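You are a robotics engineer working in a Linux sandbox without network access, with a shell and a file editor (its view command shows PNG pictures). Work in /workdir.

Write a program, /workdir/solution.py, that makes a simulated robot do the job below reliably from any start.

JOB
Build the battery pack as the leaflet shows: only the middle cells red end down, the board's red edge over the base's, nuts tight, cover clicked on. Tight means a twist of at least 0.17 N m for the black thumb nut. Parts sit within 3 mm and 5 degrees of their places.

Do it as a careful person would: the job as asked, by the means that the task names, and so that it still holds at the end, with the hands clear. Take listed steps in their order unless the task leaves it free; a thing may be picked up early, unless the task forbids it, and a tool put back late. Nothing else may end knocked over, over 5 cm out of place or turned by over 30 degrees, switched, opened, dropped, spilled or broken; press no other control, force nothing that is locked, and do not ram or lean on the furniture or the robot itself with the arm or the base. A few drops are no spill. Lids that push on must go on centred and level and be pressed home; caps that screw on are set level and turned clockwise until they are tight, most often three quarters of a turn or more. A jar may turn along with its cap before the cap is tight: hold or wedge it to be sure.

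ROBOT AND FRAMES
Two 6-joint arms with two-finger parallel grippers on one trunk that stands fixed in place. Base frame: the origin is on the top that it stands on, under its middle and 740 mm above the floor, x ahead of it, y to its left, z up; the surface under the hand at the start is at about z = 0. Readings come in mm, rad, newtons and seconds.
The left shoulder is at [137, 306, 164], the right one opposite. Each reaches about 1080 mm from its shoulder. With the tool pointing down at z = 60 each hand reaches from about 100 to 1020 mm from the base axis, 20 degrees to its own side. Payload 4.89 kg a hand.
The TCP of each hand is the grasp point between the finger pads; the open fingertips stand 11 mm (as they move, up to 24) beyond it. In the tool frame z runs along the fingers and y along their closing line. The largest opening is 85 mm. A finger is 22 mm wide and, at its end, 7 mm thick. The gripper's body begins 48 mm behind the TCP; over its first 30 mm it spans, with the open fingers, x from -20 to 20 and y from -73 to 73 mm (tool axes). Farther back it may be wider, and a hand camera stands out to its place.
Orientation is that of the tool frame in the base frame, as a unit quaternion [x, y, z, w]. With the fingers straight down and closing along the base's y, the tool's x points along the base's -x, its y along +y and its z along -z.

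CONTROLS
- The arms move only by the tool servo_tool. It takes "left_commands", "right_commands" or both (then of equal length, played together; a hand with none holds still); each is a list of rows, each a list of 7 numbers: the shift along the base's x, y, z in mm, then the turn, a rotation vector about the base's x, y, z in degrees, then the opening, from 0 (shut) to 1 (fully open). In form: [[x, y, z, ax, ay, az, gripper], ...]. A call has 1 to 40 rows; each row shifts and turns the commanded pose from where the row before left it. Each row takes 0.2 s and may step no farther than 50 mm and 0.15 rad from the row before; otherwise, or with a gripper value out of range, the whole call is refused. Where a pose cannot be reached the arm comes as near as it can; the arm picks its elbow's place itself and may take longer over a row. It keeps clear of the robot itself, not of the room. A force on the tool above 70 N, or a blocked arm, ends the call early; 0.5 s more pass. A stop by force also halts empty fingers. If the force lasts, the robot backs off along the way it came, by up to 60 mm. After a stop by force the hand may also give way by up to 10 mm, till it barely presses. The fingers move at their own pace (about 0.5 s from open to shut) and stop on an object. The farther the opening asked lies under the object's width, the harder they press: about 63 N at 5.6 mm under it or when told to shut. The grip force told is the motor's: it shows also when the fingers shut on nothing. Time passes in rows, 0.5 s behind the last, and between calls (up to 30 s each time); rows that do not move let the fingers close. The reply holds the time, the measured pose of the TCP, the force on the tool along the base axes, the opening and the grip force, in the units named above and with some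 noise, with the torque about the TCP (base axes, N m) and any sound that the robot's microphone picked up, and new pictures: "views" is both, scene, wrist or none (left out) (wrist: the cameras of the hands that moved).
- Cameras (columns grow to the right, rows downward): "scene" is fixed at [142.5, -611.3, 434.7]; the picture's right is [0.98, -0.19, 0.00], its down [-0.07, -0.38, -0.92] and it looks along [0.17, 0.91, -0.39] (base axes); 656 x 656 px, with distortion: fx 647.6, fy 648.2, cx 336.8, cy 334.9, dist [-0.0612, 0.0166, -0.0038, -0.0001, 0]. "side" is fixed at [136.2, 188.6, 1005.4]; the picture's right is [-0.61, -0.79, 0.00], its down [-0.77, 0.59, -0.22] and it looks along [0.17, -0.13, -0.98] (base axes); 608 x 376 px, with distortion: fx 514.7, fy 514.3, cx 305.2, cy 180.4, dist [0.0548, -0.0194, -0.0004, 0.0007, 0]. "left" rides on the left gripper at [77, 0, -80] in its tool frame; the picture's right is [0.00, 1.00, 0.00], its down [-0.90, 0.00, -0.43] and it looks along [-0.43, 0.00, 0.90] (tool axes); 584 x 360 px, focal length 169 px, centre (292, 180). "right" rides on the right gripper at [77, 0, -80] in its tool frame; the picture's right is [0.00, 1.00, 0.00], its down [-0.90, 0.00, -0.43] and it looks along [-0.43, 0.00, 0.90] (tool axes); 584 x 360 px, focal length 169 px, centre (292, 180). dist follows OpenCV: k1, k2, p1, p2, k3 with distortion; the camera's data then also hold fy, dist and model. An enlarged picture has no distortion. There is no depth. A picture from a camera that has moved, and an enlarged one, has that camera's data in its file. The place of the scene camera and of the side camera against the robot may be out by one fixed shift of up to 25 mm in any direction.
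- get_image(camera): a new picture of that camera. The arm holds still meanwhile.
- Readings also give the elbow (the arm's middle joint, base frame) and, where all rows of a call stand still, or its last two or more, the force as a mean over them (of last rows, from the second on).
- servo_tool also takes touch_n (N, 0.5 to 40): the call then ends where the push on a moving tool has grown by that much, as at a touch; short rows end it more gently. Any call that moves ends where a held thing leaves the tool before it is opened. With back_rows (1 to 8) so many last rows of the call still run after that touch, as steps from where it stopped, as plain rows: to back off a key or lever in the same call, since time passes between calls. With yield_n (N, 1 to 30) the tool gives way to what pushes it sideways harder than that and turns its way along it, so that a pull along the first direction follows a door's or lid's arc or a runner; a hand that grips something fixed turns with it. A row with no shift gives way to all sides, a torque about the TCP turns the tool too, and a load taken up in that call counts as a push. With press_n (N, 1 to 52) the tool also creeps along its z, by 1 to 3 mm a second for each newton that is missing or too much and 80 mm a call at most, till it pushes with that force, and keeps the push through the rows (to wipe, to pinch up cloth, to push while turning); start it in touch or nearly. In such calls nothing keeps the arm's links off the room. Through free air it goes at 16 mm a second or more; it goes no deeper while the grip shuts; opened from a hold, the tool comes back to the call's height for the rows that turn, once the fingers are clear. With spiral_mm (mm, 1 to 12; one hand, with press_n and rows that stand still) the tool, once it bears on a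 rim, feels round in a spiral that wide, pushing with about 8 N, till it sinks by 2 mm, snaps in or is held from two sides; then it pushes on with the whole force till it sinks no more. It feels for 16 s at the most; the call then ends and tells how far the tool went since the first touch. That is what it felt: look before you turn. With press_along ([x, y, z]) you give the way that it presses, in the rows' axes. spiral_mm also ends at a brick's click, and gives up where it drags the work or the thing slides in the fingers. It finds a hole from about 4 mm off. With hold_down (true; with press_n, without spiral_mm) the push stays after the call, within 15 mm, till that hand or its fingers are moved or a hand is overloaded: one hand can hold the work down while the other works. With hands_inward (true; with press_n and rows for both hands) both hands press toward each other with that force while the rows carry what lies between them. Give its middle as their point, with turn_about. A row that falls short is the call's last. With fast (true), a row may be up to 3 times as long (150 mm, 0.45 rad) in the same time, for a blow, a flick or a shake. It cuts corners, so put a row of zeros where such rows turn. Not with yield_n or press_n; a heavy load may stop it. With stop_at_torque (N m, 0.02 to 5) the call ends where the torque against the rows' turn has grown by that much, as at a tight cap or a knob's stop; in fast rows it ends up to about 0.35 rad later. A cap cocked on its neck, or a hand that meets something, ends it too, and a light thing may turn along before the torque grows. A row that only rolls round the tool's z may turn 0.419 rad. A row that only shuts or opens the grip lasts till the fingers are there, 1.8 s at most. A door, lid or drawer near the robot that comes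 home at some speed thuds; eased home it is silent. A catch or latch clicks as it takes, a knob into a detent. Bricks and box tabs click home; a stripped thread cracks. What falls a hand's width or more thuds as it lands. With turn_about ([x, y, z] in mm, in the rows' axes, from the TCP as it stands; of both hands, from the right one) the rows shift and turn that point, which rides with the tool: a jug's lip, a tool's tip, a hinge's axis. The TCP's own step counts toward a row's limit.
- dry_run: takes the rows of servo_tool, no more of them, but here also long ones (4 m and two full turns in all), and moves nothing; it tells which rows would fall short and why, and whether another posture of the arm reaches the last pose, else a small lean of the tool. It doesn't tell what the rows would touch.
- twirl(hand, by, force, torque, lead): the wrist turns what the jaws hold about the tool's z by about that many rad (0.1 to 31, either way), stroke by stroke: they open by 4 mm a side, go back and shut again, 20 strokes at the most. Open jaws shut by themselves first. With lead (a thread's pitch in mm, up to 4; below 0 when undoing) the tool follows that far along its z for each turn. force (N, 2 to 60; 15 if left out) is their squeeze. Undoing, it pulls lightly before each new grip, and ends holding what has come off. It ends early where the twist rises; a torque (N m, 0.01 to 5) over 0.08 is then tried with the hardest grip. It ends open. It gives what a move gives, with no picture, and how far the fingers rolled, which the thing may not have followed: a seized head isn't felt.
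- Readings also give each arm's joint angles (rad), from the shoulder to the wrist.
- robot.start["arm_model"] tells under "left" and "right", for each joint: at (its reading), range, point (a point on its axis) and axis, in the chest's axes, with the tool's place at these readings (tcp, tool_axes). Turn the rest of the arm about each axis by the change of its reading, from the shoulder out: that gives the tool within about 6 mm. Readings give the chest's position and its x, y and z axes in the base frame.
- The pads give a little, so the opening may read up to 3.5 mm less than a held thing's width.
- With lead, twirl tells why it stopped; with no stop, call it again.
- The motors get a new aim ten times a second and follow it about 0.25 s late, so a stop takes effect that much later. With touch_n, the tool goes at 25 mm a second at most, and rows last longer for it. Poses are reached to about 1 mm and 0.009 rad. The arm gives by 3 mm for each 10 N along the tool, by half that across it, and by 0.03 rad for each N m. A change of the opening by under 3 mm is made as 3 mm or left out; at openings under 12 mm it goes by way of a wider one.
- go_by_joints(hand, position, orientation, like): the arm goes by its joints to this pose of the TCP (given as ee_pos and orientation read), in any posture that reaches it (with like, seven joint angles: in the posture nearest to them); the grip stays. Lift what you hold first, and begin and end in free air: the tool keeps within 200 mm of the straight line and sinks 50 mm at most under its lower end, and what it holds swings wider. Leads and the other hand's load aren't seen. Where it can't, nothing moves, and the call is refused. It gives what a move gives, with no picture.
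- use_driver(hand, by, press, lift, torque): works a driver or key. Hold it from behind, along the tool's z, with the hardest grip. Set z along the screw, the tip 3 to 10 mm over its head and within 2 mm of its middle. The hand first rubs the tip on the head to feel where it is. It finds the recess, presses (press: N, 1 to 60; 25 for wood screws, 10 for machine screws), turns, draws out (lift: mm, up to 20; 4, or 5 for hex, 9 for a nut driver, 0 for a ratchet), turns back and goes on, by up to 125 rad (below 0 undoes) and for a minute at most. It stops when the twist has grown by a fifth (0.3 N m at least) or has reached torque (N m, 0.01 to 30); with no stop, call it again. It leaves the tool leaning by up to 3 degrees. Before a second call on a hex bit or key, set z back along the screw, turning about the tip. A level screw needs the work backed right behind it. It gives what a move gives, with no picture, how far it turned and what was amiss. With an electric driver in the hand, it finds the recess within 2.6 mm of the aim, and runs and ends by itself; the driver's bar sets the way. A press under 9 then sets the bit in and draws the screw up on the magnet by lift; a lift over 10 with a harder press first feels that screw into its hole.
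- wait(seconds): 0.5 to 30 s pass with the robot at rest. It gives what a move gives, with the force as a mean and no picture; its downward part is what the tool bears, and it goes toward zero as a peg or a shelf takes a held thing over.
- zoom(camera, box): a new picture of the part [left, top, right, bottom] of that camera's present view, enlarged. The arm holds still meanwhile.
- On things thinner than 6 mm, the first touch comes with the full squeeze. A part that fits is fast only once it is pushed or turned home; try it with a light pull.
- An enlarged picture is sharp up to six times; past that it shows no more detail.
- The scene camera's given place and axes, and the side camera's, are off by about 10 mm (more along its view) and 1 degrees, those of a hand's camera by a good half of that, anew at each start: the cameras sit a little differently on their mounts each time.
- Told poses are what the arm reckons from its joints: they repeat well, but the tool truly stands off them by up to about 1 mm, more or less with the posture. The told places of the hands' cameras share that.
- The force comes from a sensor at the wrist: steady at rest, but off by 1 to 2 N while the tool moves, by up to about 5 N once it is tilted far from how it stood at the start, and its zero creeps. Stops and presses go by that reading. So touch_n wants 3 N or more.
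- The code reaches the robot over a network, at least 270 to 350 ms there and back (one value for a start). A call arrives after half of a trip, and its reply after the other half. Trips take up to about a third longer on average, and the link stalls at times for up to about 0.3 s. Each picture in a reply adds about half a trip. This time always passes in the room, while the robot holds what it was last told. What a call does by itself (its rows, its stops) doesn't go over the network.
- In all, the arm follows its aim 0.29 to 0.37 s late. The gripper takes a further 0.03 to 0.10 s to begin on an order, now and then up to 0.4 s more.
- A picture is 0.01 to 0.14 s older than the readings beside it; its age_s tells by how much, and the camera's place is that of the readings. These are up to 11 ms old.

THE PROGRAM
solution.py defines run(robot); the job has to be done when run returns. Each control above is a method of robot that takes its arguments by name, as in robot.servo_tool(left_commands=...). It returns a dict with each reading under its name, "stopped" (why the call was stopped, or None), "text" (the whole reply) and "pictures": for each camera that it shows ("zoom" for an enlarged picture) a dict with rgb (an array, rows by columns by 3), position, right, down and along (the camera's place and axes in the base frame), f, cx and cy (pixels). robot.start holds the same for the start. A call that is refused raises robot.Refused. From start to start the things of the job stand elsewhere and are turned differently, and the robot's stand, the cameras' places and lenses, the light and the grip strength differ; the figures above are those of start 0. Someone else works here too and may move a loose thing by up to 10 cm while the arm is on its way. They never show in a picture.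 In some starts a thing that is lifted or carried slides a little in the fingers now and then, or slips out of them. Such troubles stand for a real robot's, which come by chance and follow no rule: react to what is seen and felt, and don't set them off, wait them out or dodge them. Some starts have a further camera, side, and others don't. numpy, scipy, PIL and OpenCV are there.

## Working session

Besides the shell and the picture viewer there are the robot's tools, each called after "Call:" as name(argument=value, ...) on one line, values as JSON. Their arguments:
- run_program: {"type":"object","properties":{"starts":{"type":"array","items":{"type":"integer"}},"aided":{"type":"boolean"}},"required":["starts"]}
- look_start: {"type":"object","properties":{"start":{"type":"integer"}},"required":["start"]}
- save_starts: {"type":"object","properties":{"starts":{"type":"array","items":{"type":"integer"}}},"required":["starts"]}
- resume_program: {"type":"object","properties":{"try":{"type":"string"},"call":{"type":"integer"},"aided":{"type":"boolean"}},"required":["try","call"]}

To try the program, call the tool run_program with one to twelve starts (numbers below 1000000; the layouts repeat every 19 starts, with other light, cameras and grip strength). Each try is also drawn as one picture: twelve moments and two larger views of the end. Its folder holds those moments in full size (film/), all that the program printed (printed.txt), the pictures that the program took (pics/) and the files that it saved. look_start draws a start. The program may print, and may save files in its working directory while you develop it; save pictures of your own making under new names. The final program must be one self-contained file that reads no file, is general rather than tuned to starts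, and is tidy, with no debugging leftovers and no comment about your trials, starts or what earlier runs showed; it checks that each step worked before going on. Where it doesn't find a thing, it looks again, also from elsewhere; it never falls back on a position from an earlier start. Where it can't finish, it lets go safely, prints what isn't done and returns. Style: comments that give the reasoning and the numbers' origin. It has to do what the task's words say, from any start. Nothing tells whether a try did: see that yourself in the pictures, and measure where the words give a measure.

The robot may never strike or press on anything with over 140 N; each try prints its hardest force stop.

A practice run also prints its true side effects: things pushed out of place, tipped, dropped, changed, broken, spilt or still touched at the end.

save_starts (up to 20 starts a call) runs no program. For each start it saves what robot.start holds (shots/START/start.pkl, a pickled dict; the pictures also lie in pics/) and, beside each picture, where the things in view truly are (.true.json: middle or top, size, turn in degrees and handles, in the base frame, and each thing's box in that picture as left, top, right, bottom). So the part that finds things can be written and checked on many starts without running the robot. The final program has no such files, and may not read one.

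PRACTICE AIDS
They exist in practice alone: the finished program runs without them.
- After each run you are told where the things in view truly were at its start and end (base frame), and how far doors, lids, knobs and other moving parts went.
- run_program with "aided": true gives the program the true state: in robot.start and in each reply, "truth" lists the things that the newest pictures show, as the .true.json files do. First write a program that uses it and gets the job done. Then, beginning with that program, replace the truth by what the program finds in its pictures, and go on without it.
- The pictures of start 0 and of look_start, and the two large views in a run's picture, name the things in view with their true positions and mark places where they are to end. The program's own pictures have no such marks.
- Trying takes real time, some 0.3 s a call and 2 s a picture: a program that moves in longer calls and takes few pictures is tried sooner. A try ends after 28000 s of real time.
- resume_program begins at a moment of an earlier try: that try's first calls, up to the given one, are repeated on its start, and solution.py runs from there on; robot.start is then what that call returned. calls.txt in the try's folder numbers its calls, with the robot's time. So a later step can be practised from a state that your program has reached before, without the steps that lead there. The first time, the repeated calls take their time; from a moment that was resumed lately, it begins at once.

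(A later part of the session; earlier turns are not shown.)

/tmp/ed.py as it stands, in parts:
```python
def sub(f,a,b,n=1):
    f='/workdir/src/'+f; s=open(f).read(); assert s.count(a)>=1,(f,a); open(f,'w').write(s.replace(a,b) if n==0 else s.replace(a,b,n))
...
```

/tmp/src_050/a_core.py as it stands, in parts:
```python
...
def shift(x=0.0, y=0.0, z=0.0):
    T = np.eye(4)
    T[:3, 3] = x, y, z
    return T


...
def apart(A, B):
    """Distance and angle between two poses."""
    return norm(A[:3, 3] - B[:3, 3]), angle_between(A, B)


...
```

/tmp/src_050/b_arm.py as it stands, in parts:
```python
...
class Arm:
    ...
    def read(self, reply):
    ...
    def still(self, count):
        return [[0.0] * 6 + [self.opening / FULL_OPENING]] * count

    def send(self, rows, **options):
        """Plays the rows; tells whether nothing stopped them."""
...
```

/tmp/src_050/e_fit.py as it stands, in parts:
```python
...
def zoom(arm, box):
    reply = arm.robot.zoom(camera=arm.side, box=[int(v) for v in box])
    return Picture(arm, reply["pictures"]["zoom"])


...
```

```bash
cd /workdir && ls runs/051_start214 runs/051_start214/film; cat runs/051_start214/printed.txt; grep -v "servo_tool$\|dry_run$\|zoom$" runs/051_start214/calls.txt | head; cat > /tmp/ends.py <<'E'
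import cv2,numpy as np,glob,os
ims=[]
for r in sorted(glob.glob(f"runs/{os.environ['R']}_start*")):
    fs=sorted(glob.glob(r+'/pics/*zoom.png'),key=lambda f:int(f.split('/')[-1].split('_')[0]))
    a=cv2.imread(fs[-1]); a=cv2.resize(a,(390,240),interpolation=cv2.INTER_AREA)
    b=cv2.imread(r+'/film.png')[600:1000,:640]; b=cv2.resize(b,(390,240),interpolation=cv2.INTER_AREA)
    o=np.vstack([a,b]); cv2.putText(o,r[5:],(3,15),0,.5,(0,255,255),1); ims.append(o)
while len(ims)%4: ims.append(ims[0]*0)
cv2.imwrite('/tmp/m.png',np.vstack([np.hstack(ims[i:i+4]) for i in range(0,len(ims),4)]))
E
R=051 python - < /tmp/ends.py; cat src/i_zzwrench.py
```

```text
runs/051_start214:
calls.txt
film
film.png
pics
printed.txt
solution.py

runs/051_start214/film:
00_0s.png
01_46s.png
02_119s.png
03_221s.png
04_358s.png
05_554s.png
06_852s.png
07_1048s.png
08_1293s.png
09_1590s.png
10_2168s.png
11_2448s.png
Trouble: the holder is not between the fingers.
Trouble: the board has slipped out.
Trouble: the right arm did not get through: stopped in row 11 (right hand): the held thing left the tool; the commanded pose is now the measured one.
Trouble: the module has slipped out.
Trouble: the module is not on the pack.
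The pack is built.
# ---------------------------------------------------------------------------------------
# Turning a nut
# ---------------------------------------------------------------------------------------

# The job asks for 0.17 N m, and the reading is good to 0.02.
TIGHT, TIGHT_ENOUGH = 0.26, 0.21
PITCH, THREAD = 0.8, 4.8      # an M5 nut that is set on its stud has six turns to go
# The knurled rim grips like an octagon: 23 mm across its flats and 25 across its corners.
FLAT, NUT_OPENING = pi / 4, 32


class Wrench:
    """A hand that stands round a nut, with its fingertips at a level 2 mm over the sockets."""

    def __init__(self, arm, level):
        self.arm, self.level = arm, level
        self.idle = 0      # what the twist reads with open fingers

    def roll_range(self, has_room):
        """The angles between which the wrist can roll where it stands."""
        arm, hand, ends = self.arm, hand_skin(NUT_OPENING, 7), []
        for limit in arm.limits[5] + [0.1, -0.1]:
            angles = list(itertools.takewhile(lambda angle: has_room(apply(arm.pose @ turn(Z * angle), hand)),
                                              np.linspace(0, limit - arm.roll, 30)))
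            while angles and not arm.clear_of_robot([arm.pose @ turn(Z * angle) for angle in angles[::-5][::-1]]):
                angles = angles[:-2]
            ends.append(arm.roll + (angles[-1] if angles else 0))
        if ends[1] - ends[0] < 1.2 * FLAT:
            raise GiveUp("the wrist has no room to turn the nut")
        return ends

    def rise(self):
        return self.arm.pose[2, 3] - self.level[2]

    def stand(self, rise):
        """Centres the open hand, and sets it upright so far over its level."""
        arm = self.arm
        arm.follow([placed(swing(arm.pose[:3, 2], -Z) @ arm.pose, self.level + rise * Z)])

    def take_anew(self, low, depth):
        """Lets go, rolls back to the first flats after the angle low, and grips so far under the
        level. A grip beside the flats would itself turn the nut, or the pack with it."""
        arm = self.arm
        flats = arm.roll + FLAT / 2 * (arm.width > 24.2)
        back = low + (flats - low) % FLAT - arm.roll
        arm.relax()
        arm.grip(NUT_OPENING)
        self.stand(0.5)
        if not arm.send(arm.rolls(back) + arm.still(1), stop_at_torque=0.12):
            raise Trouble("the fingers met something by the nut")
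        for _ in range(4):
            self.stand(0)
            if depth or -0.6 < self.rise() < 0.4:
                break
        if depth and not arm.feel(-(depth + self.rise()) * Z, 5, 1):
            raise Trouble("the fingers met something by the nut")
        self.idle = arm.moment[2]
        arm.grip(16)

    def holds(self):
        return self.arm.width > 21

    def run_down(self, low, high, height):
        """Turns the nut down from a height to near its seat, in strokes as long as the wrist allows.

        These sweep over a socket, so the fingers have ever less of the rim as the nut sinks.
        For the last third of a turn that would be too little."""
        arm, left = self.arm, 2 * pi * (min(height, THREAD) / PITCH - 0.35)
        while left > 2 * FLAT:
            self.take_anew(low, 0)
            stroke = min(left, high - arm.roll)
            free = self.holds() and arm.push(8, arm.rolls(stroke) + arm.still(1), stop_at_torque=0.11)
            left -= stroke
            note("stroke", free, left / 2 / pi, arm.pose[:3, 3] - self.level, arm.width, arm.force, arm.moment)
            if not free or not self.holds():
                return

    def make_tight(self, low, high, seat):
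        """Tightens the nut in short strokes with a deep grip, for which the fingers have to stay
        within 27 degrees of the pack's cross line. A push keeps the pack from turning along."""
        arm = self.arm
        across = arm.roll + atan2(-seat[:3, 1] @ arm.pose[:3, 0], seat[:3, 1] @ arm.pose[:3, 1]) + pi * np.arange(-3, 4)
        spans = np.clip(across[:, None] + np.radians([-27, 27]), low, high)
        low, high = max(spans, key=lambda span: np.ptp(span) - 0.01 * abs(span[0] - arm.roll))
        if high - low < 1.15 * FLAT:
            raise GiveUp("the wrist has no room to tighten the nut")
        twists = [0.1]
        for _ in range(20):
            self.take_anew(low, 4.5)
            if not self.holds():
                raise Trouble("the nut is not between the fingers")
            # On its seat the twist grows by 0.2 N m a radian. It is read at rest after each bit,
            # and a single high reading may be a snag.
            while arm.roll < high - 0.06 and self.rise() > -6.5:
                bit = max(0.12, (TIGHT - max(twists[-2:])) / 0.35)
                arm.push(20, arm.rolls(min(bit, high - arm.roll), max(0.1, bit / 3)) + arm.still(3))
                twists.append(arm.moment[2] - self.idle)
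                note("bit", twists[-1], arm.roll - low, arm.pose[:3, 3] - self.level, arm.width, arm.force)
                if sum(twist > TIGHT_ENOUGH for twist in twists) >= (2 if max(twists[-2:]) > TIGHT else 5):
                    return
        raise Trouble("the nut does not get tight")
```

View /tmp/m.png

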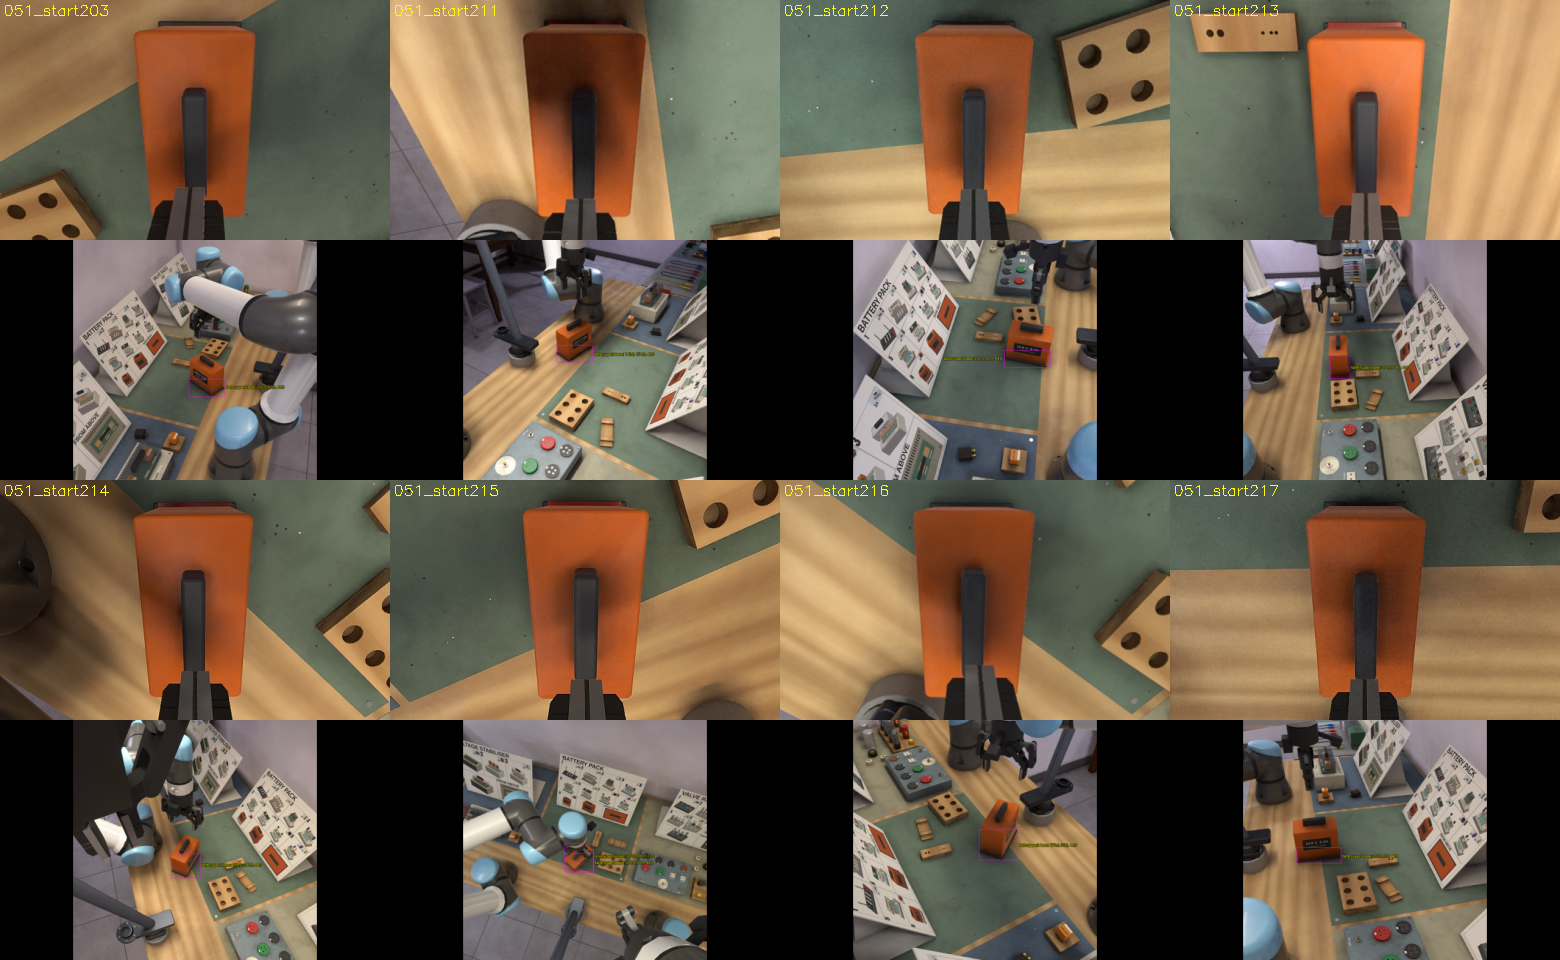

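```bash
cd /workdir && cat > /tmp/mont.py <<'E'
import cv2,numpy as np,glob,os
r='runs/'+os.environ['R']; t0,t1=map(float,os.environ['T'].split(','))
fs=sorted(glob.glob(r+'/pics/*zoom.png'),key=lambda f:int(f.split('/')[-1].split('_')[0]))
zs=[l.split() for l in open(r+'/calls.txt') if l.strip().endswith('zoom')]
print(len(fs),len(zs))
import json
ims=[]
for f,z in zip(fs,zs):
    if t0<=float(z[1])<=t1:
        a=cv2.resize(cv2.imread(f),(260,160),interpolation=cv2.INTER_AREA); cv2.putText(a,f"{f.split('/')[-1][:-9]} c{z[0]} {float(z[1]):.0f}s",(3,12),0,.42,(0,255,255),1); ims.append(a)
print(len(ims)); ims=ims[::int(os.environ.get('S',1))][:42]
while len(ims)%6: ims.append(ims[0]*0)
cv2.imwrite('/tmp/m.png',np.vstack([np.hstack(ims[i:i+6]) for i in range(0,len(ims),6)]))
E
R=051_start214 T=215,470 python - < /tmp/mont.py
```

```text
198 198
21
```

View /tmp/m.png

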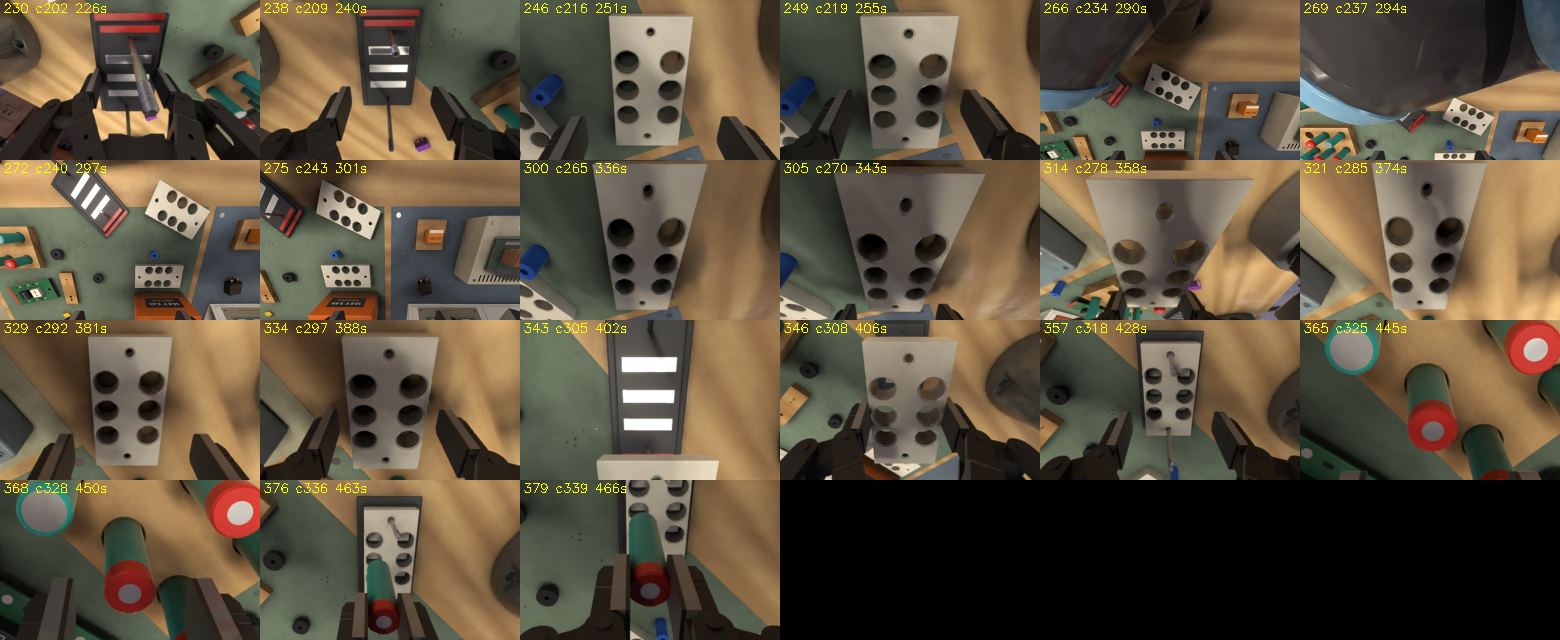

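```bash
cd /workdir && sed -n 216,232p runs/051_start214/calls.txt; sed -n '/def grip/,/def [a-z]*(self/p;/def send/,/def [a-z]*(self/p;/def feel/,/def [a-z]*(self/p' src/b_arm.py; cat > solution.py <<'E'
def run(robot):
    print(robot.start["text"][:900])
    r=robot.get_image(camera="left"); r=robot.get_image(camera="right")
E
```

```text
216 250.9 s zoom
217 253.1 s servo_tool
218 254.6 s servo_tool
219 254.9 s zoom
220 257.5 s servo_tool
221 258.8 s servo_tool
222 260.2 s servo_tool
223 262.1 s servo_tool
224 263.7 s servo_tool
225 267.9 s servo_tool
226 268.2 s dry_run
227 270.7 s servo_tool
228 271.1 s dry_run
229 277.6 s servo_tool
230 278.0 s dry_run
231 285.7 s servo_tool
232 286.1 s dry_run
    def send(self, rows, **options):
        """Plays the rows; tells whether nothing stopped them."""
        for first in range(0, len(rows), 40):
            commands = {self.side + "_commands": rows[first:first + 40]}
            self.read(self.robot.servo_tool(**commands, views="none", **options))
            if self.stopped:
                return False
        return True

    def follow(self, poses, row_mm=ROW_MM):
    def feel(self, move, force, row_mm=4.0):
        """Shifts the tool till the push has grown by the force; tells whether it got all the way.

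        It is one call, since each call measures the growth from its own start."""
        count = int(np.clip(ceil(norm(move) / row_mm), 1, 38))
        rows = self.rows([shift(*move) @ self.pose], norm(move) / count + 1e-6, 1)
        return self.send(rows + self.still(2), touch_n=force)

    def settle(self, T, within=0.3):
    def grip(self, opening):
        self.opening = float(np.clip(opening, 0, FULL_OPENING))
        self.send(self.still(1))

    def clear_of_robot(self, poses):
        """Asks the robot whether this way keeps clear of its own body and other arm."""
        try:
            reply = self.robot.dry_run(**{self.side + "_commands": self.rows(poses, 1e4, 1.5)})
        except self.robot.Refused:
            return False
        return "fall short" not in reply["text"]

    def was_refused(self, T):
        return any(norm(T[:2, 3] - other[:2, 3]) < 15 and angle_between(T, other) < 0.15 for other in self.refused)
```

Call:
resume_program(try="051_start214", call=221)

```text
start 214: the program ran to its end; ended at 260 s after 2 calls; force stops 0; side effects: pack holder0 is still touched; picture: runs/052_start214/film.png
truly, at the start (base frame, mm): battery pack base middle [173.0, 218.0, 44.0], turned 46.0 degrees; cell holder middle [232.0, 414.0, 9.0], turned 65.0 degrees; cell holder middle [363.0, 395.0, 9.0], turned -90.0 degrees; teal cell middle [270.0, 50.0, 38.0], turned 90.0 degrees; teal cell middle [270.0, 92.0, 38.0], turned 160.0 degrees; teal cell middle [188.0, 36.0, 32.0], turned 144.0 degrees; teal cell middle [316.0, 92.0, 38.0], turned -60.0 degrees; teal cell middle [316.0, 8.0, 38.0], turned 10.0 degrees; teal cell middle [316.0, 50.0, 38.0], turned 80.0 degrees; blue spacer middle [308.0, 379.0, 15.0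], turned 87.0 degrees; blue spacer middle [363.0, -48.0, 15.0], turned 160.0 degrees; green contact board middle [406.0, 67.0, 21.0], turned -78.0 degrees; black thumb nut middle [307.0, 154.0, 8.0], turned -77.0 degrees; black thumb nut middle [368.0, 243.0, 8.0], turned 67.0 degrees; yellow blade fuse middle [492.0, 133.0, 3.0], turned 17.0 degrees; purple balance module middle [132.0, 89.0, 7.0], turned 80.0 degrees
truly, at the end (base frame, mm): battery pack base middle [199.0, 249.0, 44.0], turned 45.0 degrees; cell holder middle [226.0, 419.0, 9.0], turned 65.0 degrees; cell holder middle [363.0, 395.0, 9.0], turned -90.0 degrees; teal cell middle [270.0, 50.0, 38.0], turned 90.0 degrees; teal cell middle [270.0, 92.0, 38.0], turned 160.0 degrees; teal cell middle [188.0, 36.0, 32.0], turned 144.0 degrees; teal cell middle [316.0, 92.0, 38.0], turned -60.0 degrees; teal cell middle [316.0, 8.0, 38.0], turned 10.0 degrees; teal cell middle [316.0, 50.0, 38.0], turned 80.0 degrees; blue spacer middle [308.0, 379.0, 15.0], turned 87.0 degrees; blue spacer middle [363.0, -48.0, 15.0], turned 160.0 degrees; green contact board middle [406.0, 67.0, 21.0], turned -78.0 degrees; black thumb nut middle [307.0, 154.0, 8.0], turned -77.0 degrees; black thumb nut middle [368.0, 243.0, 8.0], turned 67.0 degrees; yellow blade fuse middle [492.0, 133.0, 3.0], turned 17.0 degrees; purple balance module middle [132.0, 89.0, 7.0], turned 80.0 degrees
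time_s: 258.8
left_ee_pos: [50.7, 123.0, 702.3]
left_orientation: [0.97, -0.244, 0.001, 0.001]
left_wrist_force: [0.4, 0.2, -0.2]
left_mean force: [0.29, 0.14, -0.15]
left_moment: [-0.02, 0.07, 0.0]
left_grip_width: 85.3
left_grasp_force: 0.0
left_joint angles: [1.133, -0.003, 0.0, 0.44, 0.438, 1.569, -2.503]
left_elbow: [53.1, 417.9, 589.0]
right_ee_pos: [232.0, 414.9, 38.6]
right_orientation: [-0.536, 0.844, 0.004, -0.001]
right_wrist_force: [0.6, -0.6, 6.4]
right_mean force: [0.52, -0.71, 4.58]
right_moment: [0.21, 0.27, -0.01]
right_grip_width: 49.3
right_grasp_force: 1.1
right_joint angles: [1.208, 1.025, 0.0, 0.815, 1.841, 1.564, 0.077]
right_elbow: [181.9, -78.1, 385.0]
right joints allow a turn about the tool's z of: [0.698, -3.142]
chest position: [0.1, -0.0, 164.1]
chest axes: [[1.0, 0.0, 0.0], [0.0, 1.0, 0.0001], [0.0, -0.0001, 1.0]]
```

```bash
cd /workdir && cat > solution.py <<'E'
def run(robot):
    print("\n".join(l for l in robot.start["text"].split("\n") if not l.startswith(("left_","chest"))), robot.start["stopped"])
E
sed -n 1,75p src/b_arm.py; sed -n '/def follow/,/def feel/p' src/b_arm.py; sed -n '/def settle/,/def grip/p' src/b_arm.py; sed -n 30,48p src/h_plan.py; sed -n 48,62p src/i_zplan.py
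```

```text
# ---------------------------------------------------------------------------------------
# Arms
# ---------------------------------------------------------------------------------------

JOINTS = [0, 1, 3, 4, 5, 6]      # the third of the seven readings is no real joint
FULL_OPENING = 85.0
ROW_MM, ROW_RAD = 42.0, 0.13     # a little under the 50 mm and 0.15 rad that a row may step


def between(A, B, share, roll):
    """A pose on the straight way from A to B that rolls by `roll` about the tool's z."""
    lean = rotvec_of(swing(A[:3, 2], B[:3, 2]))
    point = A[:3, 3] + share * (B[:3, 3] - A[:3, 3])
    return placed(turn(lean * share) @ A @ turn(Z * roll * share), point)


def roll_between(A, B):
    return yaw_of(inv(swing(A[:3, 2], B[:3, 2]) @ A) @ B)


class Arm:
    """One arm: its kinematics, its last readings and its plain moves."""

    def __init__(self, robot, side):
        self.robot, self.side = robot, side
        self.sign = 1 if side == "left" else -1
        start = robot.start
        model = start["arm_model"][side]
        chest = frame(*start["chest axes"], start["chest position"])
        self.q_model = np.array(model["at"])[JOINTS]
        self.limits = np.array(model["range"])[JOINTS]
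        self.points = apply(chest, np.array(model["point"])[JOINTS])
        self.axes = unit(np.array(model["axis"])[JOINTS] @ chest[:3, :3].T)
        self.tool_model = chest @ frame(*model["tool_axes"], model["tcp"])
        self.clicked = False                 # whether a catch was heard since this was reset
        self.read(start)
        self.opening = FULL_OPENING          # the commanded opening
        self.told_mount = inv(self.pose) @ told_pose(start["pictures"][side])
        self.focal = start["pictures"][side]["f"]
        self.camera_error = np.eye(4)        # true camera pose in the told camera's frame
        self.cast = 0                        # the camera's colour cast
        self.refused = []                    # poses that proved out of its reach

    def read(self, reply):
        side = self.side
        rotation = Rotation.from_quat(reply[side + "_orientation"]).as_matrix()
        self.pose = frame(*rotation.T, reply[side + "_ee_pos"])
        self.q = np.array(reply[side + "_joint angles"])[JOINTS]
        self.width = reply[side + "_grip_width"]
        self.force = np.array(reply[side + "_wrist_force"])
        self.moment = np.array(reply[side + "_moment"])
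        self.stopped, self.text = reply["stopped"], reply["text"]
        heard = self.text.partition("heard:")[2].partition("\n")[0]
        self.clicked |= "snap" in heard or "click" in heard
        for report in ("leant on something", "out of reach"):
            if report in self.text:
                self.stopped = self.stopped or report
                self.refused.append(self.pose)

    @property
    def roll(self):
        """The wrist's angle, counted about the tool's z on either arm."""
        return self.q[5] * np.sign(self.axes[5] @ self.tool_model[:3, 2])

    def forward(self, q):
        """Tool pose, joint points and joint axes at the joint angles q."""
        T, points, axes = np.eye(4), [], []
        for point, axis, angle in zip(self.points, self.axes, q - self.q_model):
            points.append(apply(T, point))
            axes.append(T[:3, :3] @ axis)
            step = turn(axis * angle)
            step[:3, 3] = point - step[:3, :3] @ point
            T = T @ step
        return T @ self.tool_model, np.array(points), np.array(axes)

    def follow(self, poses, row_mm=ROW_MM):
        """Goes through the poses in free air."""
        self.send(self.rows(poses, row_mm, ROW_RAD) + self.still(2))      # the arm lags by 1/3 s
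        distance, angle = apart(self.pose, poses[-1])
        if self.stopped or distance > 8 or angle > 0.06:
            raise Trouble(f"the {self.side} arm did not get through: {self.stopped or 'it fell short'}")

    def feel(self, move, force, row_mm=4.0):
    def settle(self, T, within=0.3):
        """Comes down to T. Each move to the side lands some 0.3 mm off at random, whereas a
        plain descent keeps its line, so the hand corrects only till it has had a good landing."""
        self.follow([raised(T, 10)], 15)
        idle = self.force
        for height in (8, 6, 4, 2, 6, 4, 2):
            if norm(T[:2, 3] - self.pose[:2, 3]) < within and apart(T, self.pose)[1] < 0.02 * within:
                break
            self.follow([raised(T, height)])
            within *= 1.1
            if norm(self.force - idle) > 7:
                self.relax()
                raise Trouble(f"the {self.side} hand met something on its way down")
        self.follow([raised(self.pose, T[2, 3] - self.pose[2, 3])])

    def rolls(self, angle, row_rad=0.41):
        """Rows that only roll about the tool's z, which may be 0.419 rad long."""
        count = max(1, ceil(abs(angle) / row_rad))
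        return self.rows([self.pose @ turn(Z * angle / count)], 1, 1) * count

    def give(self, force):
        """How far the tool yields to a force: by the stated figures, and by 0.29 mrad a N m in
        each of the three big joints, as measured in presses."""
        tool, points, axes = self.forward(self.q)
        levers, along = np.cross(axes, tool[:3, 3] - points)[:3], tool[:3, 2]
        return 0.15 * (force + along * (along @ force)) + 0.29e-6 * levers.T @ levers @ force

    def push(self, force, rows, **options):
        """Plays rows while it presses straight down; the push stays. It aims a little inward,
        as the bending arm would else shove the work outward."""
        along = -Z if "spiral_mm" in options else unit(self.give(-Z))
        return self.send(rows, press_n=force, press_along=along.tolist(), **options)

    def nudge(self, move):
        self.send(self.rows([shift(*move) @ self.pose], 4, 1) + self.still(3))

    def relax(self):
        """Takes a push off, as the arm would lunge when it lets go."""
        if self.force[2] > 1.5:
            self.nudge(self.give((self.force[2] - 1) * Z))

    def press(self, force, rows, tipping=0 * X, **options):
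        """Presses straight down for a while; gives the height that it got down to.

        A hard push is built up in steps. The tool creeps the faster the more force is missing,
        and would else overshoot as a part comes home.

        tipping: the direction in which a plug that is half in can lean over, which jams it.
        The push then slants as the plug does, and the fingers right it till it has clicked.
        Its lever is 20 mm, of which the arm's own give accounts for some 8."""
        idle, move = self.force, 0 * X
        for step in range(20, force - 4, 5):
            self.push(step, self.rows([shift(*move) @ self.pose], 4, 1) + self.still(4))
            slant = 0 if self.clicked else (self.force - idle) @ tipping / step
            move = -np.clip(12 * slant, -1.2, 1.2) * tipping
        self.push(force, self.still(rows), **options)
        note("press", force, self.text)
        height = self.pose[2, 3]
        self.relax()
        return height

    def grip(self, opening):


GRASPS = {
    BASE: grasps((0, 0, 7.5), Y, 62.4),
    HOLDER: [grasp for x in (0, -20, 20) for grasp in grasps((x, 0, 4), Y, 58)]
    + grasps((0, 0, 7), Y, 58, [25], firm=False) + grasps((42, 0, 7), Y, 58, (0, 25, -25), firm=False),
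    # Only 15 mm of a cell: the inner finger has to fit between the two rows of cells.
    CELL: [grasp for z, up in ((50, Z), (15, -Z)) for grasp in grasps((0, 0, z), Y, 18, up=up)
           + grasps((0, 0, z - 4 * up[2]), Y, 18, (45, 30, 60), up, firm=False)],
    SPACER: grasps((0, 0, 17), Y, 15) + grasps((1.5, 0, 15), Y, 15, (45, 25), firm=False),
    # The board is thin, so it is held by its two sockets.
    BOARD: grasps((0, 0, 3.8), Y, 22) + grasps((0, 0, 6.5), Y, 22, (-20, 20), firm=False),
    NUT: grasps((0, 0, 8.5), Y, 25) + grasps((-2, 0, 8.5), Y, 25, (20, 35), firm=False),
    MODULE: (plug_grasps(-4.5, 26, {45: 3.2, 35: 4.7, 55: 2}, {90: 7, 72: 5, 108: 9, 130: 11, 135: 5.5})
             + grasps((0, 0, 4), Y, 26)),
    FUSE: plug_grasps(-2, 19, {35: 3.2, 45: 3.7, 55: 4.4}, {90: 6, 72: 2, 108: 11, 130: 12}) + grasps((0, 0, 4), Y, 19),
    # A cover that lies on its side is taken by the ends of its handle.
    COVER: grasps((0, 0, 113.5), Y, 14) + grasps((0, 0, 117), Y, 14, (-25, 25), firm=False) + [
        grasp for lean in (45, 60, 75, 90) for side in (-1, 1)
    def stands(self, arm, part, stance):
        """Whether an arm can take a stance, with some bend left in its elbow and leeway for
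        corrections. Only of the arm at work can the robot be asked."""
        if (arm, stance) not in self.reached:
            way = self.worker.approach(arm, stance)
            q = way and way[-1][1]
            fits = way and q[2] > 0.7 and arm.leeway(q) > 0.07 and self.bench.arm_room(arm, q, [part]) > 3
            self.reached[arm, stance] = way if fits and not arm.was_refused(stance.tool) else None
        way = self.reached[arm, stance]
        if isinstance(way, list) and arm is self.worker.arm:
            self.reached[arm, stance] = way = arm.clear_of_robot([T for T, _ in way])
            arm.refused += [] if way else [stance.tool]
        return bool(way)

    def serves(self, arm, part, grasp, stops):
```

Call:
resume_program(try="051_start214", call=220)

```text
start 214: the program ran to its end; ended at 258 s after 0 calls; force stops 0; side effects: none; picture: runs/053_start214/film.png
truly, at the start (base frame, mm): battery pack base middle [173.0, 218.0, 44.0], turned 46.0 degrees; cell holder middle [232.0, 414.0, 9.0], turned 65.0 degrees; cell holder middle [363.0, 395.0, 9.0], turned -90.0 degrees; teal cell middle [270.0, 50.0, 38.0], turned 90.0 degrees; teal cell middle [270.0, 92.0, 38.0], turned 160.0 degrees; teal cell middle [188.0, 36.0, 32.0], turned 144.0 degrees; teal cell middle [316.0, 92.0, 38.0], turned -60.0 degrees; teal cell middle [316.0, 8.0, 38.0], turned 10.0 degrees; teal cell middle [316.0, 50.0, 38.0], turned 80.0 degrees; blue spacer middle [308.0, 379.0, 15.0], turned 87.0 degrees; blue spacer middle [363.0, -48.0, 15.0], turned 160.0 degrees; green contact board middle [406.0, 67.0, 21.0], turned -78.0 degrees; black thumb nut middle [307.0, 154.0, 8.0], turned -77.0 degrees; black thumb nut middle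 [368.0, 243.0, 8.0], turned 67.0 degrees; yellow blade fuse middle [492.0, 133.0, 3.0], turned 17.0 degrees; purple balance module middle [132.0, 89.0, 7.0], turned 80.0 degrees
truly, at the end (base frame, mm): battery pack base middle [199.0, 249.0, 44.0], turned 45.0 degrees; cell holder middle [232.0, 414.0, 9.0], turned 65.0 degrees; cell holder middle [363.0, 395.0, 9.0], turned -90.0 degrees; teal cell middle [270.0, 50.0, 38.0], turned 90.0 degrees; teal cell middle [270.0, 92.0, 38.0], turned 160.0 degrees; teal cell middle [188.0, 36.0, 32.0], turned 144.0 degrees; teal cell middle [316.0, 92.0, 38.0], turned -60.0 degrees; teal cell middle [316.0, 8.0, 38.0], turned 10.0 degrees; teal cell middle [316.0, 50.0, 38.0], turned 80.0 degrees; blue spacer middle [308.0, 379.0, 15.0], turned 87.0 degrees; blue spacer middle [363.0, -48.0, 15.0], turned 160.0 degrees; green contact board middle [406.0, 67.0, 21.0], turned -78.0 degrees; black thumb nut middle [307.0, 154.0, 8.0], turned -77.0 degrees; black thumb nut middle [368.0, 243.0, 8.0], turned 67.0 degrees; yellow blade fuse middle [492.0, 133.0, 3.0], turned 17.0 degrees; purple balance module middle [132.0, 89.0, 7.0], turned 80.0 degrees
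time_s: 257.5
right_ee_pos: [232.0, 414.1, 34.7]
right_orientation: [-0.536, 0.844, 0.0, -0.001]
right_wrist_force: [0.6, -1.1, 0.2]
right_mean force: [0.55, -0.99, 0.0]
right_moment: [0.17, 0.09, 0.0]
right_grip_width: 78.9
right_grasp_force: 0.0
right_joint angles: [1.21, 1.028, 0.0, 0.819, 1.845, 1.569, 0.079]
right_elbow: [181.9, -77.1, 384.0]
right joints allow a turn about the tool's z of: [0.698, 0.0] None
```

```bash
cd /workdir && cat > solution.py <<'E'
def run(robot):
    def show(r): print("\n".join(l for l in r["text"].split("\n") if not l.startswith(("left_","chest","right_o","right_m","right_j","right_el"))), "|", r.get("stopped"))
    show(robot.start)
    rows=[[0,0,-2.8,0,0,0,79/85]]*5+[[0,0,0,0,0,0,79/85]]*2
    show(robot.dry_run(right_commands=rows))
    show(robot.servo_tool(right_commands=rows,touch_n=6,views="none"))
    show(robot.servo_tool(right_commands=[[0,0,0,0,0,0,49/85]],views="none"))
E
cat src/b_arm.py | sed -n '/def rows/,/def send/p'
```

```text
    def rows(self, poses, row_mm, row_rad):
        """Rows for servo_tool that lead from the measured pose through the poses."""
        rows, last = [], self.pose
        for T in poses:
            move, rotvec = T[:3, 3] - last[:3, 3], rotvec_of(T @ inv(last))
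            count = max(1, ceil(norm(move) / row_mm), ceil(norm(rotvec) / row_rad))
            row = [*(move / count), *np.degrees(rotvec / count), self.opening / FULL_OPENING]
            rows += [[float(v) for v in row]] * count
            last = T
        return rows

    def still(self, count):
        return [[0.0] * 6 + [self.opening / FULL_OPENING]] * count

    def send(self, rows, **options):
```

Call:
resume_program(try="051_start214", call=219)

```text
start 214: the program ran to its end; ended at 259 s after 3 calls; force stops 0; side effects: pack holder0 is still touched; picture: runs/054_start214/film.png
truly, at the start (base frame, mm): battery pack base middle [173.0, 218.0, 44.0], turned 46.0 degrees; cell holder middle [232.0, 414.0, 9.0], turned 65.0 degrees; cell holder middle [363.0, 395.0, 9.0], turned -90.0 degrees; teal cell middle [270.0, 50.0, 38.0], turned 90.0 degrees; teal cell middle [270.0, 92.0, 38.0], turned 160.0 degrees; teal cell middle [188.0, 36.0, 32.0], turned 144.0 degrees; teal cell middle [316.0, 92.0, 38.0], turned -60.0 degrees; teal cell middle [316.0, 8.0, 38.0], turned 10.0 degrees; teal cell middle [316.0, 50.0, 38.0], turned 80.0 degrees; blue spacer middle [308.0, 379.0, 15.0], turned 87.0 degrees; blue spacer middle [363.0, -48.0, 15.0], turned 160.0 degrees; green contact board middle [406.0, 67.0, 21.0], turned -78.0 degrees; black thumb nut middle [307.0, 154.0, 8.0], turned -77.0 degrees; black thumb nut middle [368.0, 243.0, 8.0], turned 67.0 degrees; yellow blade fuse middle [492.0, 133.0, 3.0], turned 17.0 degrees; purple balance module middle [132.0, 89.0, 7.0], turned 80.0 degrees
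truly, at the end (base frame, mm): battery pack base middle [199.0, 249.0, 44.0], turned 45.0 degrees; cell holder middle [232.0, 414.0, 9.0], turned 65.0 degrees; cell holder middle [363.0, 395.0, 9.0], turned -90.0 degrees; teal cell middle [270.0, 50.0, 38.0], turned 90.0 degrees; teal cell middle [270.0, 92.0, 38.0], turned 160.0 degrees; teal cell middle [188.0, 36.0, 32.0], turned 144.0 degrees; teal cell middle [316.0, 92.0, 38.0], turned -60.0 degrees; teal cell middle [316.0, 8.0, 38.0], turned 10.0 degrees; teal cell middle [316.0, 50.0, 38.0], turned 80.0 degrees; blue spacer middle [308.0, 379.0, 15.0], turned 87.0 degrees; blue spacer middle [363.0, -48.0, 15.0], turned 160.0 degrees; green contact board middle [406.0, 67.0, 21.0], turned -78.0 degrees; black thumb nut middle [307.0, 154.0, 8.0], turned -77.0 degrees; black thumb nut middle [368.0, 243.0, 8.0], turned 67.0 degrees; yellow blade fuse middle [492.0, 133.0, 3.0], turned 17.0 degrees; purple balance module middle [132.0, 89.0, 7.0], turned 80.0 degrees
2.11 times; it has an f, cx and cy of its own | None
every row is in reach | None
time_s: 257.8
right_ee_pos: [232.2, 414.0, 34.8]
right_wrist_force: [0.4, -0.9, -0.1]
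right_grip_width: 78.9
right_grasp_force: 0.0
right joints allow a turn about the tool's z of: [0.698, 0.0] | None
time_s: 259.1
right_ee_pos: [232.3, 414.0, 34.2]
right_wrist_force: [1.4, -0.5, 0.7]
right_grip_width: 58.0
right_grasp_force: 43.0
right joints allow a turn about the tool's z of: [0.698, -3.142] | None
```

```bash
cd /workdir && cat > /tmp/a.py <<'E'
exec(open('/tmp/ed.py').read())
sub('b_arm.py','''        It is one call, since each call measures the growth from its own start."""
        count = int(np.clip(ceil(norm(move) / row_mm), 1, 38))
        rows = self.rows([shift(*move) @ self.pose], norm(move) / count + 1e-6, 1)
        return self.send(rows + self.still(2), touch_n=force)''','''        It is one call, since each call measures the growth from its own start. Close to the
        robot's body the arm may hold back without a word, so the place is checked as well."""
        count, goal = int(np.clip(ceil(norm(move) / row_mm), 1, 38)), shift(*move) @ self.pose
        rows = self.rows([goal], norm(move) / count + 1e-6, 1)
        return self.send(rows + self.still(2), touch_n=force) and apart(self.pose, goal)[0] < 3.5''')
E
python - < /tmp/a.py; grep -n "feel(" src/*.py | grep -v "^src/b_arm" | cut -c1-140; python - <<'E'
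zs=[l.split() for l in open('/workdir/runs/051_start217/calls.txt')]
z=[(int(a[0]),float(a[1])) for a in zs if a[-1]=='zoom']
print([(a,b) for a,b in zip(z,z[1:]) if b[1]-a[1]>60])
E
R=051_start217 T=1750,3300 python - < /tmp/mont.py
```

```text
src/i_work.py:268:        if not all(arm.feel(move, 6, 3) for move in moves):
src/i_work.py:288:        self.arm.feel(-20 * Z, 3, 0.8)
src/i_work.py:289:        self.arm.feel(end.tool[:3, 3] - start.tool[:3, 3] - 0.5 * Z, 8, 2)
src/i_work.py:300:        if arm.feel((6 + home[2, 3] - arm.pose[2, 3]) * Z, 5, 3):
src/i_work.py:301:            arm.feel(-12 * Z, 3, 0.7)
src/i_work.py:326:                arm.feel(move + 3 * Z, 15)
src/i_work.py:327:                arm.feel(max(0, min(70, 200 - arm.pose[2, 3])) * Z, 15, 5)
src/i_zzwrench.py:55:        if depth and not arm.feel(-(depth + self.rise()) * Z, 5, 1):
src/j_job.py:241:                if not arm.feel((height - short()) * Z, 4 + pace, pace):
src/j_job.py:244:                arm.feel((-4 - short()) * Z, 5, 0.8)
src/j_job.py:264:            arm.feel(-9 * Z, 5, 0.8)
src/j_job.py:292:            arm.feel(max(5, step.entry + 10 - short) * Z, 10)
src/j_job.py:295:                arm.feel((height - 2 - arm.pose[2, 3]) * Z, 10, 1.5)
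src/j_job.py:365:            if not arm.feel(-15 * Z, 5, 2):
src/j_job.py:387:        arm.feel((tips[2] - 3 - arm.pose[2, 3]) * Z, 5, 0.8)
[((767, 1397.3), (970, 1804.8)), ((970, 1804.8), (1159, 2181.9)), ((1181, 2215.4), (1293, 2463.8)), ((1478, 2828.1), (1515, 2889.3))]
206 206
62
```

View /tmp/m.png

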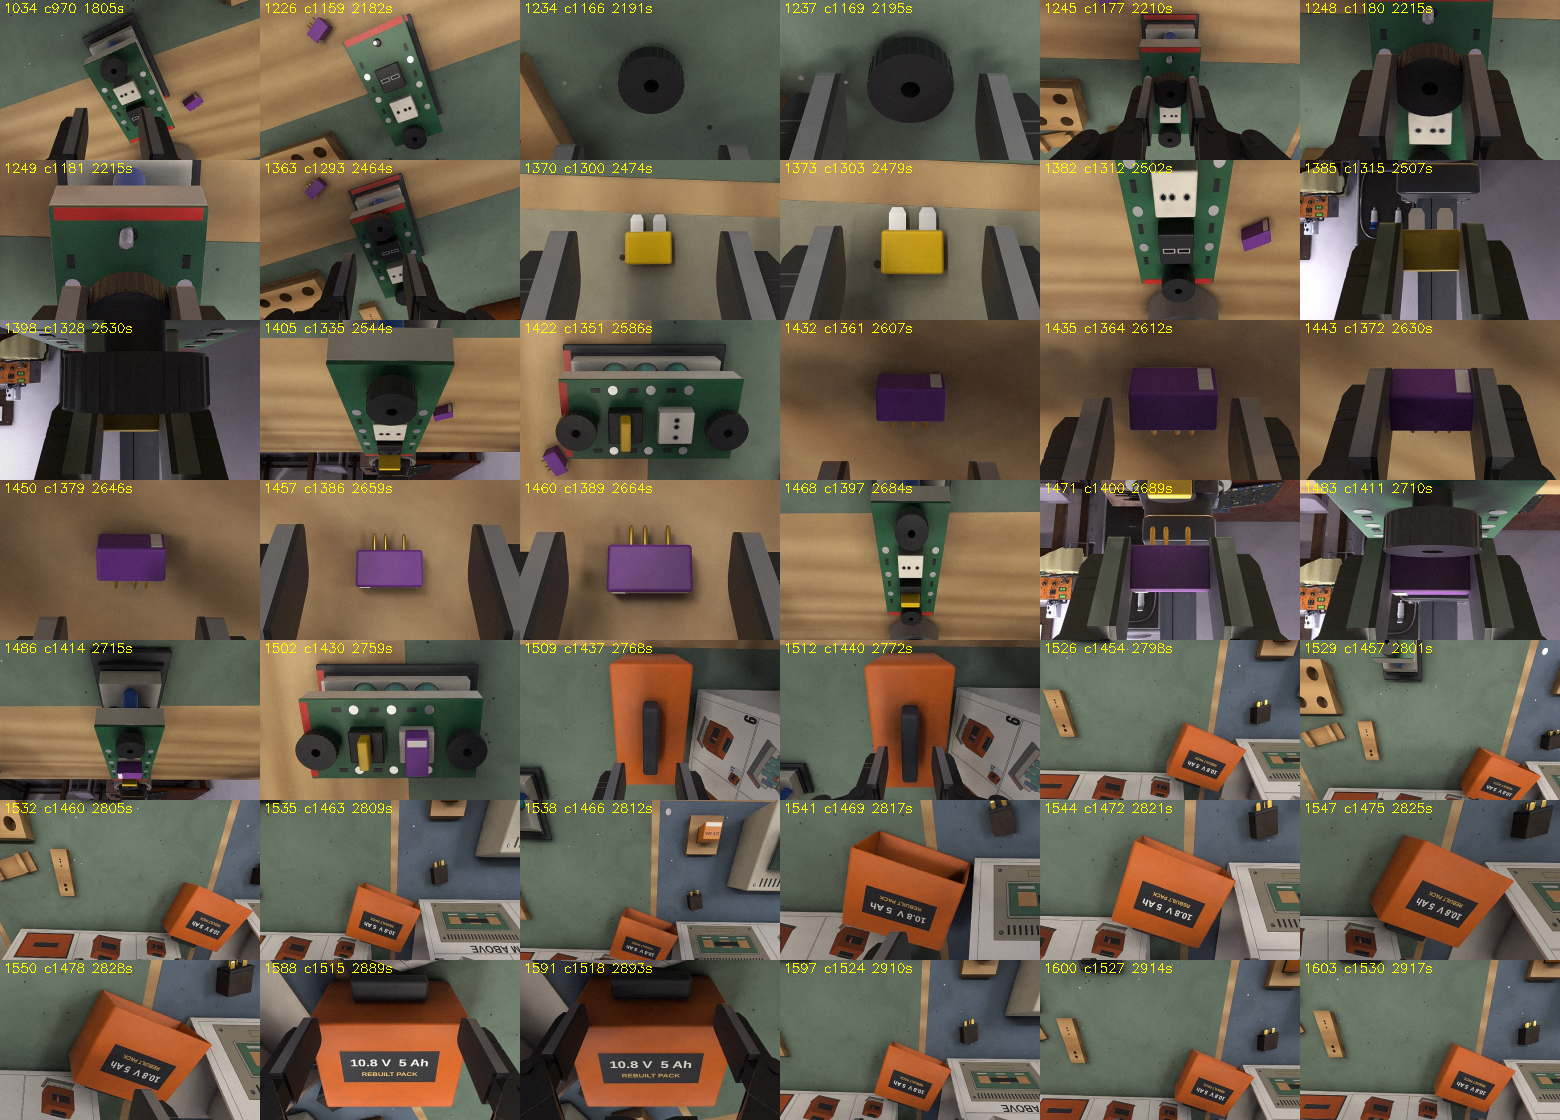

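```bash
cd /workdir && python - <<'E'
zs=[l.split() for l in open('/workdir/runs/051_start217/calls.txt')]
z=[(int(a[0]),float(a[1]),a[-1][0]) for a in zs]
print(' '.join((f"[{b[0]}]" if b[0]%10==0 else '')+f"{'' if b[2]=='s' else b[2]}{b[1]-a[1]:.1f}" for a,b in zip(z,z[1:]) if 767<b[0]<1160))
E
```

```text
1.9 1.8 [770]3.5 d0.5 d0.5 1.8 1.6 1.6 1.7 1.8 2.2 6.0 [780]1.8 1.7 1.7 4.0 1.8 2.5 2.1 2.0 1.5 1.7 [790]1.6 1.8 2.4 2.2 2.2 2.1 1.5 1.9 1.8 1.7 [800]2.5 2.1 2.3 2.1 2.5 1.6 1.7 1.7 1.7 2.3 [810]2.3 2.3 1.9 3.3 2.5 1.8 1.8 1.7 2.5 2.3 [820]2.3 2.0 2.1 1.5 1.8 1.7 1.7 2.3 2.2 2.4 [830]1.9 2.0 1.5 1.7 1.7 1.6 2.6 1.5 2.4 2.0 [840]2.1 1.6 1.7 1.7 1.7 2.5 2.3 2.3 1.9 2.2 [850]1.7 1.7 1.6 1.8 2.7 2.2 2.3 1.9 2.1 1.3 [860]1.7 1.7 1.7 2.5 2.3 2.3 2.0 2.3 1.5 1.7 [870]1.8 1.7 2.6 2.2 2.3 1.9 2.3 1.4 1.7 1.8 [880]1.8 2.5 2.3 2.3 1.9 2.3 1.4 1.8 1.7 1.8 [890]2.5 2.2 2.3 2.0 2.3 1.5 1.7 1.7 1.7 2.6 [900]2.2 2.3 1.8 2.1 1.5 1.7 1.7 1.7 2.5 2.2 [910]2.3 2.0 2.3 1.6 1.8 1.7 1.7 2.5 2.3 2.3 [920]2.0 2.1 1.5 1.7 1.7 1.8 2.5 2.2 2.3 2.0 [930]2.2 1.6 1.6 1.8 1.8 2.5 2.2 2.3 2.0 2.2 [940]1.3 1.7 1.8 1.9 2.7 2.3 2.3 1.9 2.1 1.7 [950]1.7 1.7 1.7 2.5 1.5 2.2 1.9 2.4 1.4 1.8 [960]1.7 1.9 2.7 2.3 2.3 2.1 2.0 1.6 1.6 4.4 [970]z0.5 d2.1 2.4 1.8 1.6 3.1 d0.4 d0.4 1.4 1.6 [980]1.6 1.8 2.3 3.0 2.0 1.5 1.7 1.7 1.7 2.7 [990]2.3 2.1 2.3 1.6 1.9 1.6 1.7 2.4 2.2 2.3 [1000]2.2 2.1 1.5 1.7 1.7 1.8 2.6 2.2 2.3 1.9 [1010]2.3 1.6 1.8 1.7 1.6 2.8 2.3 2.2 2.0 2.1 [1020]1.6 1.8 1.7 1.7 2.5 1.5 2.4 1.9 3.3 2.5 [1030]1.7 1.6 1.7 2.5 1.7 2.2 1.9 2.1 1.5 1.7 [1040]1.7 1.7 2.7 2.2 2.2 1.9 2.2 1.4 1.8 1.7 [1050]1.7 2.6 2.3 2.2 2.0 2.1 1.5 1.7 1.7 1.7 [1060]2.5 2.2 2.3 2.0 2.4 1.5 1.8 1.6 1.7 2.6 [1070]2.3 2.3 2.0 3.3 2.4 1.8 1.7 1.7 2.6 2.2 [1080]2.4 1.9 2.5 1.6 1.6 1.7 1.7 2.6 2.2 2.4 [1090]1.9 2.4 1.5 1.7 1.8 1.6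 2.6 2.3 2.3 1.9 [1100]2.1 1.5 1.7 1.9 1.6 2.6 2.1 2.3 2.1 2.1 [1110]1.8 1.7 1.7 1.8 2.5 2.2 2.3 1.9 2.2 1.5 [1120]1.7 1.6 1.8 2.4 2.4 2.3 2.0 2.2 1.5 1.9 [1130]1.7 1.7 2.6 2.2 2.3 1.9 2.3 1.4 1.8 1.7 [1140]1.7 2.5 2.3 2.3 2.1 2.2 1.6 1.7 1.7 1.7 [1150]2.5 2.4 2.3 2.4 2.1 2.2 2.1 1.4 2.7 z0.6
```

```bash
cd /workdir && cat > solution.py <<'E'
def run(robot):
    def show(r): print("\n".join(l for l in r["text"].split("\n") if not l.startswith(("left_","chest","right_el"))), "|", r.get("stopped"))
    show(robot.start)
    robot.get_image(camera="right"); robot.get_image(camera="scene")
    for i in range(14):
        r=robot.servo_tool(right_commands=[[0,0,0,0,0,-7,16/85]]*2+[[0,0,0,0,0,0,16/85]]*2,press_n=8,views="none")
        print(r["right_ee_pos"],r["right_wrist_force"],r["right_moment"],r["right_grip_width"],r["right_joint angles"][-1],r["stopped"])
E
```

```text
(no output)
```

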